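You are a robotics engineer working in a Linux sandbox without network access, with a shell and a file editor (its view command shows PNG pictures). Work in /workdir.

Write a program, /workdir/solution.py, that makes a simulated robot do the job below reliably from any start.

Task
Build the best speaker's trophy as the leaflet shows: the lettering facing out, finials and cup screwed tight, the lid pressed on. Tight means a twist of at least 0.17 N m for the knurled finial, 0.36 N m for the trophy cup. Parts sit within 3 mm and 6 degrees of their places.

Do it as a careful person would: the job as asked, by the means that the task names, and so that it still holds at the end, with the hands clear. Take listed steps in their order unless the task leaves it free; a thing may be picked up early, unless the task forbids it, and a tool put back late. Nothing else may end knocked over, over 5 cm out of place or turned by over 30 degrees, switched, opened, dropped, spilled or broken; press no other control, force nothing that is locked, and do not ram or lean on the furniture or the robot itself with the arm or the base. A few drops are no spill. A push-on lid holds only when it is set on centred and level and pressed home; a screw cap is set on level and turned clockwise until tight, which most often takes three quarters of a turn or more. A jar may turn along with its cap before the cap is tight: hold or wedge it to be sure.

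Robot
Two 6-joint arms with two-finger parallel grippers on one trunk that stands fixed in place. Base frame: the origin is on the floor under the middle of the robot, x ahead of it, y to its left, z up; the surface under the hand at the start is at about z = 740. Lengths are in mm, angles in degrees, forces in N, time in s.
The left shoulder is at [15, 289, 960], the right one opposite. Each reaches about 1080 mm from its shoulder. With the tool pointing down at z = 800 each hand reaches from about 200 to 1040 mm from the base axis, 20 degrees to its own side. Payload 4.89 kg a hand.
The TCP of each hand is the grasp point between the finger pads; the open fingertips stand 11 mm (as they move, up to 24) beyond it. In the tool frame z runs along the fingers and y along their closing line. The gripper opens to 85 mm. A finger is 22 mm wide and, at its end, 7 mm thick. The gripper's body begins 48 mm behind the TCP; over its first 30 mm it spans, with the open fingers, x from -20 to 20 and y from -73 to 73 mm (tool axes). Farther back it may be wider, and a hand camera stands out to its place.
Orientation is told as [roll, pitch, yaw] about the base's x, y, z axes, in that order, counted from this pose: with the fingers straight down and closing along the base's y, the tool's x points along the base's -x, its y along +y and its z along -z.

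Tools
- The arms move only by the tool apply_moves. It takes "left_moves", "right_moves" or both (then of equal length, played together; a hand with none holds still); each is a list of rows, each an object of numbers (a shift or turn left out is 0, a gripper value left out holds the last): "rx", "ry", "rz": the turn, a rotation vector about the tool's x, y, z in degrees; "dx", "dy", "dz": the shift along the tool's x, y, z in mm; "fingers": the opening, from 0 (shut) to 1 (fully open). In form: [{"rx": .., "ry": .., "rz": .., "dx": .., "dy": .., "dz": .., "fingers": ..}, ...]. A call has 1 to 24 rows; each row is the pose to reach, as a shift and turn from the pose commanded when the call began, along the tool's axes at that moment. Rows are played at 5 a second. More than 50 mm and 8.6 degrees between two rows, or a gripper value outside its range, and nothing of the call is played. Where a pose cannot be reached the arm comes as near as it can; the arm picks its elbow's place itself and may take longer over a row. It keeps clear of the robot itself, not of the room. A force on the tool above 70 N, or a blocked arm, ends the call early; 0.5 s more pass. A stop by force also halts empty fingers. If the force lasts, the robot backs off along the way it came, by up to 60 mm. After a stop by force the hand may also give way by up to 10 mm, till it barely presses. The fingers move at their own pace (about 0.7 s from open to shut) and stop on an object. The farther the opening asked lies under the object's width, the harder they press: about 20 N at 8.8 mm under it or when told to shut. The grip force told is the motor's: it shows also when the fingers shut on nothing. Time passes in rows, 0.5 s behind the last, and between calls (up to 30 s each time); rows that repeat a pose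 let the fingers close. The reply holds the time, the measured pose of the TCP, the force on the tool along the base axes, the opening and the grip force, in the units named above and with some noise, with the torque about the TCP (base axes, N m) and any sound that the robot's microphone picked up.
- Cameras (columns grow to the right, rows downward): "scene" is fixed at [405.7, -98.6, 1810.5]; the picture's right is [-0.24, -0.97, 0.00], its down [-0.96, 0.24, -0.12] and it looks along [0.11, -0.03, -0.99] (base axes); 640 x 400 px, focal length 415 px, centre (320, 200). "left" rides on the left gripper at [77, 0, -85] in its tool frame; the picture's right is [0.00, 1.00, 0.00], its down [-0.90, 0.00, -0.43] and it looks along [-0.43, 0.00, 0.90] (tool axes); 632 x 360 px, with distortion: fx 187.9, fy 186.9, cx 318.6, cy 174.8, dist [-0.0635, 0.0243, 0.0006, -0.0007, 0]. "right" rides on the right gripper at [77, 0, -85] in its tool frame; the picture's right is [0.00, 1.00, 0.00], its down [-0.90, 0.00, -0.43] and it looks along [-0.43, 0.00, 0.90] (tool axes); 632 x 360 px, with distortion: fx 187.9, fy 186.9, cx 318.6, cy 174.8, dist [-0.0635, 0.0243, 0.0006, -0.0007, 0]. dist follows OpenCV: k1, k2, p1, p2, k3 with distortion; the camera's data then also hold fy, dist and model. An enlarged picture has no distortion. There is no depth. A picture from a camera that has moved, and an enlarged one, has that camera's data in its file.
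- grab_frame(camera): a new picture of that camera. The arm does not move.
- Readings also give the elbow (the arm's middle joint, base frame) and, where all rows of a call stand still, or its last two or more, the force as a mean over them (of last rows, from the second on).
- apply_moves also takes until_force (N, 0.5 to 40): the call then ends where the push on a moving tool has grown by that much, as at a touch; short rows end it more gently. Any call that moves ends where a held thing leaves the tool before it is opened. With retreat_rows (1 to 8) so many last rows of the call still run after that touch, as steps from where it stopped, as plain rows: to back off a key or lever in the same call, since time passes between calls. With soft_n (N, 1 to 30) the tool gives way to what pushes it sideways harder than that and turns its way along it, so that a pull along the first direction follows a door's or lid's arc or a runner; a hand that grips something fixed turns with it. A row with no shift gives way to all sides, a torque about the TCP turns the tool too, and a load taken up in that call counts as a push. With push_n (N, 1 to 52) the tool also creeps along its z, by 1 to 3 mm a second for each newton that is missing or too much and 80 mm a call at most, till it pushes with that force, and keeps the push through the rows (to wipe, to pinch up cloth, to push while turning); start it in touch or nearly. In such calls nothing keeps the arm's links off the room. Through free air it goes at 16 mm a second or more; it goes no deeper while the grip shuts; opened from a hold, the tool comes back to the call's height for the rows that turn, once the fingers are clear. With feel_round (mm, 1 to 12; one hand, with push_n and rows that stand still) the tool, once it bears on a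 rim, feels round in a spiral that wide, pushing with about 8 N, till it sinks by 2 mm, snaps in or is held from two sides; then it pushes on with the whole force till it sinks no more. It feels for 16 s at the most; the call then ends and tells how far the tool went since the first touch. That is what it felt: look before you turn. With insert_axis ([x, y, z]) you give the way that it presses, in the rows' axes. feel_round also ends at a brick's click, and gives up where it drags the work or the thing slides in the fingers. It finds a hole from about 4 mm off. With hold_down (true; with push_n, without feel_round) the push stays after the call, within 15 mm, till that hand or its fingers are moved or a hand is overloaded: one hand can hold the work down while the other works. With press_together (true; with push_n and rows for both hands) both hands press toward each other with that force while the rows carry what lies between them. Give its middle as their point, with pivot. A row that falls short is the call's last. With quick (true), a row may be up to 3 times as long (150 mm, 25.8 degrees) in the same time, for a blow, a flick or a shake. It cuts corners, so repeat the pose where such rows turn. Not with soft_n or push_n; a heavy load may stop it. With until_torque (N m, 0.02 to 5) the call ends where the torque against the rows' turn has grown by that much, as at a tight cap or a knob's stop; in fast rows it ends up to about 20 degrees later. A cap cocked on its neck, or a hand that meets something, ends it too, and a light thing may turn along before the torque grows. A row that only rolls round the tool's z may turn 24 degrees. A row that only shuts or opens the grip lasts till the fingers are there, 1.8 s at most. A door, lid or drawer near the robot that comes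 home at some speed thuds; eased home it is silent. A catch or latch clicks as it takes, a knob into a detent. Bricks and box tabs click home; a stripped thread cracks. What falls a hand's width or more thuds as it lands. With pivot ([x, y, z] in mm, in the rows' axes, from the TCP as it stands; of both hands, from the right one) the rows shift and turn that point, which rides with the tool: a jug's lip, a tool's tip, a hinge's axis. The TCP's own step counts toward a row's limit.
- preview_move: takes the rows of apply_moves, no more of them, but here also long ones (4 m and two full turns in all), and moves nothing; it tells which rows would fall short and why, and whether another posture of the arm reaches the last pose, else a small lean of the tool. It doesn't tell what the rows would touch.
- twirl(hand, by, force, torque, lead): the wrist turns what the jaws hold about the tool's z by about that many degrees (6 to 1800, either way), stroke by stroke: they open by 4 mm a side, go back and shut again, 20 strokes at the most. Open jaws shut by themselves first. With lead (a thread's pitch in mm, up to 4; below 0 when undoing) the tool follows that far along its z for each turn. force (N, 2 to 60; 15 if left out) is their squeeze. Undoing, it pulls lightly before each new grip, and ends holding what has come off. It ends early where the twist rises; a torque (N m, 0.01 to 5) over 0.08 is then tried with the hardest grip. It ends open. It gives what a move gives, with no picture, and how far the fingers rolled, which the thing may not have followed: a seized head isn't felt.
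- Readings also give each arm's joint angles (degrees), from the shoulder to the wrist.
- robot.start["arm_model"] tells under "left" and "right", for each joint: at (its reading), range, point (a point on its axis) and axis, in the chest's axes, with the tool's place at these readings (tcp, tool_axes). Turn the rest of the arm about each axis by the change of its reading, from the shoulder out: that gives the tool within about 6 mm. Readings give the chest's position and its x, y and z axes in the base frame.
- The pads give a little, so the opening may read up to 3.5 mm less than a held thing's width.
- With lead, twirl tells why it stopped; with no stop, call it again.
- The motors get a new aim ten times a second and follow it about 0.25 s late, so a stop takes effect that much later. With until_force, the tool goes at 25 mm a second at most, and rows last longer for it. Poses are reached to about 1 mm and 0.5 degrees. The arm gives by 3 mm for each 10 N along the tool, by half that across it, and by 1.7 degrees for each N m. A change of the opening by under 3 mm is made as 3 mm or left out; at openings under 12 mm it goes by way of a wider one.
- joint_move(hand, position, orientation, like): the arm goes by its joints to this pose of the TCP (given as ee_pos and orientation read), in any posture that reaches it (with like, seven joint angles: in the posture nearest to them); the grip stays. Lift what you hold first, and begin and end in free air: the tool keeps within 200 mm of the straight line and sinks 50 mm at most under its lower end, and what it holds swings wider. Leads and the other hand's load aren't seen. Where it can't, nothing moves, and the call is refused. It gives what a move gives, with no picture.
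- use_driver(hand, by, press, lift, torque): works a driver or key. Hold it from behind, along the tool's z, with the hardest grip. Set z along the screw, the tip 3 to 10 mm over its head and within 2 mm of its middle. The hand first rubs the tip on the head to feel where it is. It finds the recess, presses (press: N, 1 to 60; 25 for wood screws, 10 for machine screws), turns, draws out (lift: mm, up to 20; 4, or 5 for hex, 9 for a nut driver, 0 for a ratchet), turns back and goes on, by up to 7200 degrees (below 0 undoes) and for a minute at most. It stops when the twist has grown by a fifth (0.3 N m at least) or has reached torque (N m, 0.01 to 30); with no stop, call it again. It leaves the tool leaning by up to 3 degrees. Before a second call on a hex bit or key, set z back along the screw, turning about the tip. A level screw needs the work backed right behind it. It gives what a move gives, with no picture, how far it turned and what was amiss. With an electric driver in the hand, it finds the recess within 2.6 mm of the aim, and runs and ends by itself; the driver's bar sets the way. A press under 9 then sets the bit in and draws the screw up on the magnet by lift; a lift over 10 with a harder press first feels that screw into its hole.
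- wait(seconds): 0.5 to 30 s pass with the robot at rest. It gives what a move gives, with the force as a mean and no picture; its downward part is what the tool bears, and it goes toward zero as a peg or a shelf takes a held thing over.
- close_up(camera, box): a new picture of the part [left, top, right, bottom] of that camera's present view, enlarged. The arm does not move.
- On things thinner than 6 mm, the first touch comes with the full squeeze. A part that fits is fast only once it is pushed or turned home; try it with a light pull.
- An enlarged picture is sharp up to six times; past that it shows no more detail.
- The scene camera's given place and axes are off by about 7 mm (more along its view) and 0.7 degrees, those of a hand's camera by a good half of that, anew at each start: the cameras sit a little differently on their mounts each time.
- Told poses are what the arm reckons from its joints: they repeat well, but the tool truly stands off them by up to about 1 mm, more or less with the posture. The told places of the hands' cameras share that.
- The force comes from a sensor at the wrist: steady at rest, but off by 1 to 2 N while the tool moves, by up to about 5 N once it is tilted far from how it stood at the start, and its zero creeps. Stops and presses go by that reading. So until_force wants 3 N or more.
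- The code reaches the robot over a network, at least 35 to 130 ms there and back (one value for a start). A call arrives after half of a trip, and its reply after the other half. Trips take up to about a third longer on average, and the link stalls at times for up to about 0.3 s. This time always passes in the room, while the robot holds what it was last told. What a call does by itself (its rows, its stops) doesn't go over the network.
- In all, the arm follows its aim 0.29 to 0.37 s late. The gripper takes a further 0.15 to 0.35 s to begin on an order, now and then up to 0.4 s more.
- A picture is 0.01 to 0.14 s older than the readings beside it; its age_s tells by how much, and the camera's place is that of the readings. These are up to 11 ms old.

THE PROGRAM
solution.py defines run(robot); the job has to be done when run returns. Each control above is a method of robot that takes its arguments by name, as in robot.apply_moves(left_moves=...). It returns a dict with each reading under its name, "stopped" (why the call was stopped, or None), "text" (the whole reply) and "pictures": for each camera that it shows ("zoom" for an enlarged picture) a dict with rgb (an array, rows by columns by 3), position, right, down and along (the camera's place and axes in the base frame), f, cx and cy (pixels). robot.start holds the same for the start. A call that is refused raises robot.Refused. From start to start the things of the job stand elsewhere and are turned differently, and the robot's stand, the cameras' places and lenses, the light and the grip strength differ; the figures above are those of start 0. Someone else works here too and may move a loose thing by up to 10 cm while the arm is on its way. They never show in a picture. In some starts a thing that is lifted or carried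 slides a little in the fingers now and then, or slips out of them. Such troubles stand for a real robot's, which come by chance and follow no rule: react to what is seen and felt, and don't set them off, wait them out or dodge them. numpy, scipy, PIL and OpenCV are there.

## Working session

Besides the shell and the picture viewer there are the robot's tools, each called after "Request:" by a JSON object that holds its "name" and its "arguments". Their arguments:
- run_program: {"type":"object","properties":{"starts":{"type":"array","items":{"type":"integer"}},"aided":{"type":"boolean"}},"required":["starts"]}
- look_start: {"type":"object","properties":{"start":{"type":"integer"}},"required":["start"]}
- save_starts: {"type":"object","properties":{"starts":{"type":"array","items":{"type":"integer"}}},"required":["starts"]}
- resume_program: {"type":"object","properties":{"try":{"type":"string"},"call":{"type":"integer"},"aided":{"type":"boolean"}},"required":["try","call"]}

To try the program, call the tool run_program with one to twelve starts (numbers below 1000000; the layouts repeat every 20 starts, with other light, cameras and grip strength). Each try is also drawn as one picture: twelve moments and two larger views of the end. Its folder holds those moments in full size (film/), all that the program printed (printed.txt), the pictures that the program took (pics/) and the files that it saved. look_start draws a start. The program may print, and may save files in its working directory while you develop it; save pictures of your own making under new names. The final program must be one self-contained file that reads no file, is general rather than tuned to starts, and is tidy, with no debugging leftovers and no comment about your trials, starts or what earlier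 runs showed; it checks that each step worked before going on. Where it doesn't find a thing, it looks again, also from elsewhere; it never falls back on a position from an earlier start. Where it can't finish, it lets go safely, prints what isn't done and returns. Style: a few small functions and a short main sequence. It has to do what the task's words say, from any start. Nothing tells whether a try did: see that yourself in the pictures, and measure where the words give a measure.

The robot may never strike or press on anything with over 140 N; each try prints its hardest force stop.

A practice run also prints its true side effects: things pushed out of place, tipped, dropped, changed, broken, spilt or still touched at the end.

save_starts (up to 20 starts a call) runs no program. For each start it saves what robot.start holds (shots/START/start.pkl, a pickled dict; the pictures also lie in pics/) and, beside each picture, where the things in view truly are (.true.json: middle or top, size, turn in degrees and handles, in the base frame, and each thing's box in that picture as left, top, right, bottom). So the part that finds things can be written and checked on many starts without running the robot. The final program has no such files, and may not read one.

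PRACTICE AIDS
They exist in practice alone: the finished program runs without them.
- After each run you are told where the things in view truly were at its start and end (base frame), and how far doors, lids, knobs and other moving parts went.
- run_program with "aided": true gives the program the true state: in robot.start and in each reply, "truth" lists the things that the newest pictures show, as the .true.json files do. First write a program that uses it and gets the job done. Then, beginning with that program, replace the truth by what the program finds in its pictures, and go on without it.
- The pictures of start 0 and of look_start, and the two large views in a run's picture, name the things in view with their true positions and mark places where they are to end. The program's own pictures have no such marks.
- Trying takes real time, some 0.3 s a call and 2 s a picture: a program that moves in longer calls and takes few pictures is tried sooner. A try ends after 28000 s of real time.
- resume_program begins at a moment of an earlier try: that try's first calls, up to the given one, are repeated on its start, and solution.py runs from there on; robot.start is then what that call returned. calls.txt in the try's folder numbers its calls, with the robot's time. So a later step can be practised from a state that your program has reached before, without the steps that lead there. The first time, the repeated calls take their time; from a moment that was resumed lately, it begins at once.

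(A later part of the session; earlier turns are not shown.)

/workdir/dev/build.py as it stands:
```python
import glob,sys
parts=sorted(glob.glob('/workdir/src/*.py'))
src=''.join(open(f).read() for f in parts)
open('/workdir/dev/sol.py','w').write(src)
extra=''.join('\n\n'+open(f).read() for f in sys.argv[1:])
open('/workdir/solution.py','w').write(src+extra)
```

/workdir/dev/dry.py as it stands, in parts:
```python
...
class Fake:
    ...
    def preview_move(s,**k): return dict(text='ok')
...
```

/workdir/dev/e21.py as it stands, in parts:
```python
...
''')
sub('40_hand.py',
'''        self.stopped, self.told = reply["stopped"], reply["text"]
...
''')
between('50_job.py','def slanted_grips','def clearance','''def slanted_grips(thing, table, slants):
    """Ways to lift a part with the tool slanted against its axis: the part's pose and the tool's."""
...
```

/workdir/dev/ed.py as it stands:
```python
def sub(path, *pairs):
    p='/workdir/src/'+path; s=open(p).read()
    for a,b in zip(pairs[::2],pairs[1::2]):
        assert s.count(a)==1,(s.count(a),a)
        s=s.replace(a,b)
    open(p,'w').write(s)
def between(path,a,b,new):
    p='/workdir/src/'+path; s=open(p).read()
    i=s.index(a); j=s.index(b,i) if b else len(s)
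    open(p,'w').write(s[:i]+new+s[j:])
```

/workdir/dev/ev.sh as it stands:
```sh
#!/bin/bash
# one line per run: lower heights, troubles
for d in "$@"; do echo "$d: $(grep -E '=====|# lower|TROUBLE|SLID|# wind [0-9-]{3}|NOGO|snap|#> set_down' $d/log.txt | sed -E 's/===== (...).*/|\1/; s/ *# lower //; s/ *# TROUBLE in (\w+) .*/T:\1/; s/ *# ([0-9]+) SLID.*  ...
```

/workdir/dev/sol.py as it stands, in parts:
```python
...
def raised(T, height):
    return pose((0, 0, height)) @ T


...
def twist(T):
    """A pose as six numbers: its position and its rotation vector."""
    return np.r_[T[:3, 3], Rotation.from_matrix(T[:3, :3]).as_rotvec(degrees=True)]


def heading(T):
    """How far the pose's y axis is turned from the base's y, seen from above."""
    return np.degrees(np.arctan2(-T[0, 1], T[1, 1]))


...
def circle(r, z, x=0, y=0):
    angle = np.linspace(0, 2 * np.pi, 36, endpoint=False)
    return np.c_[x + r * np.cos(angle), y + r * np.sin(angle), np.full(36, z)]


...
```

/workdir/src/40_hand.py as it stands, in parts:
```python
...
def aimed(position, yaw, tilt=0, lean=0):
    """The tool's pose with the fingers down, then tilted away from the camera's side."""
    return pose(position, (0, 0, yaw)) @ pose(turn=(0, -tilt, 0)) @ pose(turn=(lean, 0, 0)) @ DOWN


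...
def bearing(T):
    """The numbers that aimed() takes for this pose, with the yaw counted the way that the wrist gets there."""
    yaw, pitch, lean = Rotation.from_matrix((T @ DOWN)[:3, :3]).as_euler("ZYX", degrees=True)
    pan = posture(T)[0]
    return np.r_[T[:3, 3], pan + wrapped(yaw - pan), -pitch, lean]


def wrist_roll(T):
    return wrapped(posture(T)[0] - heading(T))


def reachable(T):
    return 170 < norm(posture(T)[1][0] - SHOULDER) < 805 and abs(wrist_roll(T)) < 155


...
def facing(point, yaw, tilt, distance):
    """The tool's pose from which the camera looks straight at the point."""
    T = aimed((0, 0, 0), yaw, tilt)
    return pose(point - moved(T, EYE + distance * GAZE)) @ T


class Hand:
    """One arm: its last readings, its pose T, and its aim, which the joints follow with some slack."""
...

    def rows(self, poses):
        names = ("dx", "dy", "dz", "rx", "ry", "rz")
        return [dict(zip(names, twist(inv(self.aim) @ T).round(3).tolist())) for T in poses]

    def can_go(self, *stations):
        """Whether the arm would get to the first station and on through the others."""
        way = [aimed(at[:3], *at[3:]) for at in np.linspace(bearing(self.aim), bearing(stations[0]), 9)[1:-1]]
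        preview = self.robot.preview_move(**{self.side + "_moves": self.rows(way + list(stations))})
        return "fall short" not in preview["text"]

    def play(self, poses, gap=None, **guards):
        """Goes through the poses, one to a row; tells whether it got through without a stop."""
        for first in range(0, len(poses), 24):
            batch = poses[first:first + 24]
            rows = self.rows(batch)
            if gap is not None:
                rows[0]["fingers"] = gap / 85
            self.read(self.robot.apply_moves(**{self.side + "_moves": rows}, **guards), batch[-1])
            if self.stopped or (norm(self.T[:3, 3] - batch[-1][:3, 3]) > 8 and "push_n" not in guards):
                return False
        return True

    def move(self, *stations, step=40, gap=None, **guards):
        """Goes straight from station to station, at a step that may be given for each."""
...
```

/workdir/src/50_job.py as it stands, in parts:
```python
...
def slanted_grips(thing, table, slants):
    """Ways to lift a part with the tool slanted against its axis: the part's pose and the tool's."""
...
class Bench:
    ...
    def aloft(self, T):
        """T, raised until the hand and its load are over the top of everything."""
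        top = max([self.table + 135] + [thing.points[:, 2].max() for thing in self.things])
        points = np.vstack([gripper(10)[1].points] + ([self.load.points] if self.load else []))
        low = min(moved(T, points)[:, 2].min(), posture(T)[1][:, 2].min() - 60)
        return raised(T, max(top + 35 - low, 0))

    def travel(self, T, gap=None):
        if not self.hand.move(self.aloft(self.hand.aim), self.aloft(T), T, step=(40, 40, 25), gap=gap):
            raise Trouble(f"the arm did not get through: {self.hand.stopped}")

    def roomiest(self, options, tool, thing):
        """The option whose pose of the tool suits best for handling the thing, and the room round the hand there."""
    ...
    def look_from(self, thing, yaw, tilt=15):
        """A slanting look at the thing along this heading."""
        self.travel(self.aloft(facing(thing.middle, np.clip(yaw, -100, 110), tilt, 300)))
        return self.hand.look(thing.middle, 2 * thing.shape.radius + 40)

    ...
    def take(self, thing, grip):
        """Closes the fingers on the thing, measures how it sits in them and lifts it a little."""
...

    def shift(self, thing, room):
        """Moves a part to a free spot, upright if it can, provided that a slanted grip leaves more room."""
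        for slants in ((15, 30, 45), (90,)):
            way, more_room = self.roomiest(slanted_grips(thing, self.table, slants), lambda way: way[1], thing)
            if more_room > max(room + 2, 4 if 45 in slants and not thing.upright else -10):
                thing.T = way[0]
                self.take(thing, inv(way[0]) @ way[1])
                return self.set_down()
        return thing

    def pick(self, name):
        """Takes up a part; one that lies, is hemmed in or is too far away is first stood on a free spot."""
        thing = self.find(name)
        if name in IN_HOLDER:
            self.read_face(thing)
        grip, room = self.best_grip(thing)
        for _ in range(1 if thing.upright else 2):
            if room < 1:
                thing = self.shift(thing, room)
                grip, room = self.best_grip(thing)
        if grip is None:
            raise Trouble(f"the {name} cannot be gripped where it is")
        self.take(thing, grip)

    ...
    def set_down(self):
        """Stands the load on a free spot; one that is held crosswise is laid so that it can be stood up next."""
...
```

```bash
cd /workdir; bash dev/ev.sh runs/022* | cut -c1-700; echo; grep -B5 -m1 'did not get through' runs/022_start81/log.txt | cut -c1-260; grep -B14 -A3 -m1 'did not get through' runs/022_start91/log.txt | cut -c1-200; echo; grep -B8 -m1 'cannot be gripped' runs/022_start92/log.txt | cut -c1-260;  echo; grep -B12 -m1 'cannot be gripped' runs/022_start95/log.txt | cut -c1-300; grep '# wind' runs/022_start92/log.txt
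```

```text
runs/022_start81: |pla DOWN 0.1 T:pick T:pick T:pick T:pick T:pick T:pick 
runs/022_start91: |pla DOWN SLID16[ 0.7 0. -17.6]r0.1 -1.2 T:put T:pick T:pick T:pick T:pick T:pick 
runs/022_start92: |pla DOWN 0.1 0.2 |bub DOWN -0.0 -0.3 |foo -0.1 |foo nogo nogo nogo nogo -0.5 |col DOWN -0.1 DOWN 0.1 0.2 |col DOWN 0.3 -0.3 |she 0.1 |fin 0.2 w2130 |fin T:pick T:pick T:pick T:pick T:pick T:pick T:pick 
runs/022_start95: |pla DOWN 3.5 0.1 |bub DOWN -0.0 -0.6 |foo 0.1 |foo 0.4 |col T:pick T:pick T:pick T:pick T:pick T:pick 

t138.4 trave 410.5 -100.0 1159.5 0.1 -35.2 0.0 g20.0/0 F -1.0 -0.6 -0.5 Q 0.04 -0.05 -0.05 j16 
  # scores fin0.97* foo0.95* foo0.95* ris0.94* fin0.91* lid0.85* col0.83* she0.80* col0.78* cup0.76* bas0.74* hol0.64* foo0.48 col0.47 fin0.41 ris0.41 ris0.37 ris0.36 fin0.31 fin0.30
  # survey base(556,-112) plate(320,100) finial(541,-383) foot(569,72) foot(469,104) riser(596,-326) finial(703,-243) lid(665,-307) column(431,-230) shelf(723,73) column(423,1) cup(357,-151) holder(681,-103) bubble(685,-153) leaflet(876,-76)
  # recover 
t171.2 trave 240.2 141.8 943.7 -29.0 13.6 0.0 g20.0/0 F 0.1 -0.9 -0.7 Q 0.13 -0.03 0.03 j94 
  # TROUBLE in pick the arm did not get through: None
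t169.8 trave 480.9 -525.4 936.3 59.7 15.2 -0.2 g20.0/0 F 0.3 1.0 -0.3 Q -0.15 0.03 0.05 j-101 
  # 23 sight plate 0.88 d [-0.4  0.  -0. ] yaw -0.4 rot 0.0
  # roomiest room 15.0 [ 530. -440.  778.  -30.    0.    0.]
  #> take ('plate', array([ 529.6, -440. ,  756.9]))
t175.5 trave 529.7 -439.9 823.4 -30.3 -0.1 -0.0 g26.0/0 F 0.5 1.4 0.3 Q -0.24 0.06 0.02 j11 
  # 24 sight plate 0.92 d [-0.3  0.5 -0. ] yaw 0.3 rot 0.0
t177.4 open_ 529.8 -439.9 823.5 -30.3 -0.1 -0.0 g20.0/0 F 0.4 1.4 0.0 Q -0.25 0.04 0.03 j11 
t180.8 take 530.1 -439.3 778.6 -30.3 -0.1 -0.0 g20.0/0 F 0.5 0.9 -0.1 Q -0.15 0.07 0.02 j11 
t182.4 open_ 530.1 -439.3 778.6 -30.3 -0.1 -0.0 g4.0/18 F 0.5 1.2 0.3 Q -0.19 0.08 0.03 j11 
  # 25 take plate 0.92 d [ 0.5  0.  -0. ] yaw -0.0 rot 0.0
t184.2 take 529.8 -439.3 798.3 -30.3 -0.1 -0.0 g4.0/19 F 0.1 0.4 -0.9 Q -0.08 0.01 0.02 j11 
  # pick 
  # roomiest room 7.3 [ 560. -141.  810.   88.    0.   -0.]
t187.1 trave 539.9 -333.5 948.5 12.2 0.1 -0.3 g0.0/18 F 0.7 0.4 -0.4 Q -0.08 0.09 0.02 j-18 !! heard: thud | stopped in row 11 the held thing left the tool
  # TROUBLE in put the arm did not get through: stopped in row 11 (right hand): the held thing left the tool; the commanded pose is now the measured one
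t188.9 let_g 539.5 -333.0 998.8 12.2 0.1 -0.1 g0.0/18 F 0.6 1.0 -0.8 Q -0.18 0.10 0.03 j-18 
t191.7 trave 466.7 -118.6 1198.3 -0.2 4.8 -0.4 g0.0/18 F -0.1 0.4 -0.7 Q -0.10 -0.01 0.00 j22 
t194.2 trave 432.1 -339.6 1172.3 -0.4 -20.1 -0.3 g0.0/18 F 1.0 0.7 -0.2 Q -0.16 0.17 0.06 j-6 

===== finial (55, 12, 118)
  # roomiest room -inf None
  # roomiest room -inf None
  # roomiest room -inf None
  # roomiest room -inf None
  # roomiest room -inf None
  # roomiest room -inf None
  # roomiest room -inf None
  # TROUBLE in pick the finial cannot be gripped where it is

  # 74 check column 0.07 d [ 0.9  0.1 -1.8] yaw 0.4 rot 8.1
t521.7 trave 516.4 34.1 976.1 -48.5 15.0 -0.3 g0.0/22 F -0.2 -0.6 -0.1 Q 0.04 -0.03 0.02 j87 
  # 76 sight trophy 0.76 d [ 0.3  0.  -0. ] yaw 0.0 rot 0.0
  # 76 check column 0.02 d [ 0.1 -0.  -0. ] yaw 0.0 rot 0.5
  # recover 
  # roomiest room -inf None
  # roomiest room -1.1 [ 626. -222.  767.   14.  -45.   -0.]
  # roomiest room -11.5 [ 616. -224.  770.   14.    0.   -0.]
  # roomiest room -inf None
  # roomiest room -1.1 [ 626. -222.  767.   14.  -45.   -0.]
  # roomiest room -11.5 [ 616. -224.  770.   14.    0.   -0.]
  # roomiest room -inf None
  # TROUBLE in pick the column cannot be gripped where it is
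  # wind 2130 q0.04 ial 97.0 z871.00
  # wind 6 q0.07 ial 91.0 z871.00
  # wind 6 q0.08 ial 86.0 z871.00
  # wind 6 q0.12 ial 80.0 z871.00
  # wind 6 q0.14 ial 74.0 z871.00
  # wind 6 q0.15 ial 70.0 z871.00
  # wind 6 q0.19 ial 69.0 z871.00
  # wind 6 q0.26 ial 64.0 z871.00
  # wind 6 q0.32 ial 60.0 z871.00
```

```bash
cd /workdir; for d in runs/018_start8[1-4] runs/022*; do echo $d $(stat -c %y $d/state0.pkl | cut -c12-19) $(stat -c %y $d/log.txt | cut -c12-19) $(stat -c %y $d/film.png | cut -c12-19) $(ls $d/pics | wc -l) $(wc -l < $d/calls.txt); done; grep -B3 -A3 NOGO runs/022_start92/log.txt | cut -c1-140; head -12 runs/022_start92/calls.txt | cut -c1-150; grep -B3 -A8 'SLID' runs/022_start91/log.txt | cut -c1-150; grep -B14 'SLID' runs/022_start91/log.txt | cut -c1-150
```

```text
runs/018_start81 21:04:47 22:07:04 00:00:00 180 290
runs/018_start82 21:04:51 22:06:08 00:00:00 180 295
runs/018_start83 21:04:46 22:08:23 00:00:00 180 296
runs/018_start84 21:04:25 22:09:27 00:00:00 194 308
runs/022_start81 02:33:14 02:58:49 00:00:00 124 146
runs/022_start91 02:33:30 03:02:22 00:00:00 152 170
runs/022_start92 02:33:29 04:00:00 00:00:00 406 576
runs/022_start95 02:33:25 03:27:55 00:00:00 280 373
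  # 54 take foot 0.87 d [ 0.3  0.  -0. ] yaw -0.0 rot 0.0
t383.1 take 416.0 -90.0 786.7 138.3 -27.9 0.0 g39.7/36 F 0.2 0.5 0.4 Q -0.06 0.05 -0.07 j-99 
  # pick 
  # NOGO [ 542. -143.  795.  -44.  -28.    0.]
  # NOGO [ 541. -144.  795.  -59.  -28.    0.]
  # NOGO [ 539. -144.  795.  -89.  -28.    0.]
  # NOGO [ 540. -144.  795.  -74.  -28.    0.]
  # roomiest room 3.1 [ 537. -137.  795.  121.  -28.   -0.]
t386.9 trave 537.5 -138.0 937.2 120.7 -27.7 0.0 g39.7/35 F -0.5 0.3 0.3 Q -0.05 -0.05 0.00 j-93 
  # 55 sight trophy 0.80 d [ 0.6  0.2 -0. ] yaw 0.0 rot 0.0
1 3.1 s apply_moves
2 6.1 s apply_moves
3 6.2 s close_up
4 14.0 s apply_moves
5 14.1 s close_up
6 17.3 s apply_moves
7 17.4 s close_up
8 20.8 s apply_moves
9 20.9 s close_up
10 23.7 s apply_moves
11 23.8 s close_up
12 27.5 s apply_moves
  # roomiest room 15.0 [ 530. -440.  779.  -30.   -0.    0.]
t108.2 trave 529.7 -439.6 829.1 -29.9 0.1 0.1 g4.0/18 F 0.3 0.6 -0.3 Q -0.09 0.05 0.02 j11 
t109.4 trave 529.8 -439.7 829.2 -29.9 0.1 0.1 g4.0/19 F 0.1 0.5 0.0 Q -0.07 0.03 0.03 j11 
  # 16 SLID plate 0.92 d [  0.7   0.  -17.6] yaw -0.0 rot 0.1
t115.1 lower 529.5 -439.4 795.7 -29.9 -0.0 0.1 g4.0/18 F 0.4 0.3 0.7 Q -0.06 0.05 0.03 j11 !! stopped in row 23 TOUCH
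  # lower -1.2
t116.6 open_ 529.5 -439.4 795.7 -29.9 -0.0 0.1 g20.0/0 F 0.4 0.2 0.1 Q -0.05 0.08 0.01 j11 
t118.4 let_g 529.2 -439.4 845.6 -30.0 -0.0 0.1 g20.0/0 F 0.0 -0.2 -1.1 Q 0.00 0.01 -0.01 j11 
  # set_down [ 530.   -440.    739.87    0.      0.    150.  ]
t120.2 let_g 529.1 -439.2 896.3 -30.0 -0.0 0.1 g20.0/0 F 0.5 0.5 -0.8 Q -0.09 0.08 -0.01 j11 
t123.8 trave 465.1 -120.2 1199.8 -0.0 5.1 0.0 g20.0/0 F 0.5 0.6 -0.7 Q -0.10 0.05 0.01 j22 
t126.3 trave 433.0 -340.6 1171.1 -0.1 -19.7 0.1 g20.0/0 F 0.8 0.8 0.1 Q -0.17 0.14 0.05 j-7 
t90.1 trave 688.9 -64.0 827.6 94.9 -0.1 -0.1 g25.6/0 F 0.3 0.7 -0.2 Q -0.12 0.04 0.04 j-76 
  # 14 sight plate 0.92 d [-0.4  2.9 -0. ] yaw -0.2 rot 0.0
t92.2 open_ 688.9 -64.0 827.7 94.9 -0.1 -0.1 g19.6/0 F 0.3 0.5 -0.3 Q -0.09 0.05 0.03 j-76 
t95.8 take 687.9 -61.0 783.2 94.4 -0.1 -0.1 g19.6/0 F 0.3 0.6 -0.8 Q -0.10 0.04 0.02 j-75 
t97.4 open_ 688.0 -61.0 783.3 94.4 -0.0 -0.1 g4.0/18 F 0.4 0.8 -0.4 Q -0.12 0.04 0.02 j-75 
  # 15 take plate 0.82 d [ 0.3  0.  -0. ] yaw -0.0 rot 0.0
t99.2 take 688.1 -61.0 802.5 94.4 -0.1 -0.1 g4.0/18 F 0.3 0.5 -1.0 Q -0.08 0.05 0.00 j-75 
  # pick 
  # roomiest room 7.1 [ 560. -142.  810.   88.    0.   -0.]
t102.2 trave 559.5 -142.4 949.1 88.6 -0.1 -0.1 g4.0/18 F 0.7 1.1 -0.1 Q -0.18 0.11 0.01 j-73 
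  #> set_down 
  # roomiest room 15.0 [ 530. -440.  779.  -30.   -0.    0.]
t108.2 trave 529.7 -439.6 829.1 -29.9 0.1 0.1 g4.0/18 F 0.3 0.6 -0.3 Q -0.09 0.05 0.02 j11 
t109.4 trave 529.8 -439.7 829.2 -29.9 0.1 0.1 g4.0/19 F 0.1 0.5 0.0 Q -0.07 0.03 0.03 j11 
  # 16 SLID plate 0.92 d [  0.7   0.  -17.6] yaw -0.0 rot 0.1
```

```bash
cd /workdir/dev; export OMP_NUM_THREADS=1; python - <<'E'
from ed import *
between('40_hand.py','    def rows(self','    def play','''    def rows(self, poses):
        """The poses as rows, with turns that run on past half a circle."""
        steps = np.array([twist(inv(self.aim) @ T) for T in poses])
        for last, turn in zip(steps[:, 3:], steps[1:, 3:]):
            if norm(turn - last) > 180:
                turn *= 1 - 360 / norm(turn)
        return [dict(zip(("dx", "dy", "dz", "rx", "ry", "rz"), step)) for step in steps.round(3).tolist()]

    def can_go(self, *stations):
        """Whether the arm would get to the first station and on through the others."""
        way = [aimed(at[:3], *at[3:]) for at in np.linspace(bearing(self.aim), bearing(stations[0]), 9)[1:-1]]
        preview = self.robot.preview_move(**{self.side + "_moves": self.rows(way + list(stations))})
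        return "fall short" not in preview["text"]

''')
sub('40_hand.py','return 170 < norm','return 130 < norm')
sub('50_job.py','''        """A slanting look at the thing along this heading."""
        self.travel(self.aloft(facing(thing.middle, np.clip(yaw, -100, 110), tilt, 300)))
''','''        """A slanting look at the thing along this heading; a steeper one where the arm has no room for that."""
        poses = [self.aloft(facing(thing.middle, np.clip(yaw, -100, 110), tilt - less, 300)) for less in (0, 20, 40)]
        self.travel(next(filter(self.hand.can_go, poses), poses[-1]))
''')
between('50_job.py','    def shift(self','    def pick','''    def shift(self, thing, room):
        """Moves a part to a free spot, upright if it can, provided that a slanted grip leaves more room."""
        righting, crosswise = [self.roomiest(slanted_grips(thing, self.table, slants), lambda way: way[1], thing)
                               for slants in ((15, 30, 45), (90,))]
        way, more_room = righting if righting[1] > min(crosswise[1], 4) else crosswise
        if more_room <= room + 2:
            return thing
        thing.T = way[0]
        self.take(thing, inv(way[0]) @ way[1])
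        return self.set_down()

''')
E
cat > x10.py <<'E'
def run(robot):
    hand = Hand(robot, 'right')
    hand.move(aimed((416, -90, 950), 138, -28))
    for yaw in (60, -30, -44, -89, -120, -150):
        T = aimed((540, -140, 900), yaw, -28)
        print(yaw, round(wrist_roll(T)), hand.can_go(raised(T, 40), T))
    hand.move(aimed((500, -140, 950), 160, 0)); print(hand.roll)
    print(hand.turn(300, 40, hand.aim, 23), hand.stopped, hand.turn(-300, 40, hand.aim, 23, push_n=3), hand.stopped, bearing(hand.T))
    for at in ((320, 100), (312, -267), (300, -330), (280, -100), (330, 200)):
        print(at, [hand.can_go(raised(facing(np.array([*at, 757]), -30, 15 - less, 300), 0)) for less in (0, 20, 40)], reachable(aimed((*at, 770), 0)), hand.can_go(aimed((*at, 930), 0), aimed((*at, 770), 0)))
E
cd ..; python dev/build.py dev/x10.py
```

```text
(no output)
```

Request:
{"name": "resume_program", "arguments": {"try": "022_start92", "call": 1}}

```text
start 92: the program ran to its end; ended at 23 s after 30 calls; force stops 0; side effects: none; picture: runs/023_start92/film.png
truly, at the start (base frame, mm): trophy base middle [526.0, -86.0, 806.0], turned -89.0 degrees; engraved plate middle [663.0, -63.0, 761.0], turned -116.0 degrees; speech bubble middle [627.0, -136.0, 771.0], turned -116.0 degrees; column foot middle [391.0, 9.0, 745.0], turned 98.0 degrees; trophy column middle [546.0, 70.0, 774.0], turned 124.0 degrees; column foot middle [419.0, -93.0, 745.0], turned -35.0 degrees; trophy column middle [566.0, 172.0, 774.0], turned -100.0 degrees; marble shelf middle [645.0, 190.0, 762.0], turned 86.0 degrees; short riser middle [559.0, -233.0, 751.0], turned 76.0 degrees; knurled finial middle [444.0, -301.0, 753.0], turned -15.0 degrees; knurled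 finial middle [583.0, -379.0, 753.0], turned 32.0 degrees; trophy cup middle [393.0, -219.0, 769.0], turned 117.0 degrees; trophy lid middle [689.0, -248.0, 769.0], turned 77.0 degrees; plate holder middle [649.0, -91.0, 748.0], turned -116.0 degrees; leaflet middle [849.0, -213.0, 873.0], turned -86.0 degrees
truly, at the end (base frame, mm): trophy base middle [526.0, -86.0, 806.0], turned -89.0 degrees; engraved plate middle [663.0, -63.0, 761.0], turned -116.0 degrees; speech bubble middle [627.0, -136.0, 771.0], turned -116.0 degrees; column foot middle [391.0, 9.0, 745.0], turned 98.0 degrees; trophy column middle [546.0, 70.0, 774.0], turned 124.0 degrees; column foot middle [419.0, -93.0, 745.0], turned -35.0 degrees; trophy column middle [566.0, 172.0, 774.0], turned -100.0 degrees; marble shelf middle [645.0, 190.0, 762.0], turned 86.0 degrees; short riser middle [559.0, -233.0, 751.0], turned 76.0 degrees; knurled finial middle [444.0, -301.0, 753.0], turned -15.0 degrees; knurled finial middle [583.0, -379.0, 753.0], turned 32.0 degrees; trophy cup middle [393.0, -219.0, 769.0], turned 117.0 degrees; trophy lid middle [689.0, -248.0, 769.0], turned 77.0 degrees; plate holder middle [649.0, -91.0, 748.0], turned -116.0 degrees; leaflet middle [849.0, -213.0, 873.0], turned -86.0 degrees
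60 -37 True
-30 39 True
-44 51 True
-89 93 True
-120 126 True
-150 163 True
-142.4
300.1 None -300.1 None [ 5.001e+02 -1.402e+02  9.401e+02  1.600e+02 -0.000e+00  2.000e-01]
(320, 100) [False, True, True] True True
(312, -267) [True, True, True] True True
(300, -330) [True, True, True] False False
(280, -100) [True, True, True] True True
(330, 200) [False, True, True] True True
```

```bash
cd /workdir; python dev/build.py dev/dbg.py; cd dev; OMP_NUM_THREADS=1 timeout 200 python dry.py 5 8 17
```

```text
5  pla2/7 bub8/8 foo*/4 foo*/3 col*/10 col*/11 she*/* fin*/6 fin*/6 ris*/5 cup*/* lid*/12 t624 j171 d768 leaf35 cpu24
8  pla2/7 bub8/8 foo*/3 foo*/4 col*/10 col*/11 she*/* fin-4~*(*)~-inf_* fin*/6 fin5/6 ris*/5 cup*/* lid*/12 t642 j171 d696 leaf32 cpu28
17  pla2/7 bub8/8 foo12/3 foo*/4 col*/10 col*/11 she-inf~*(*)~-inf_* she*/* fin*/6 fin*/6 ris*/5 cup*/* lid*/12 t626 j171 d787 leaf32 cpu27
```

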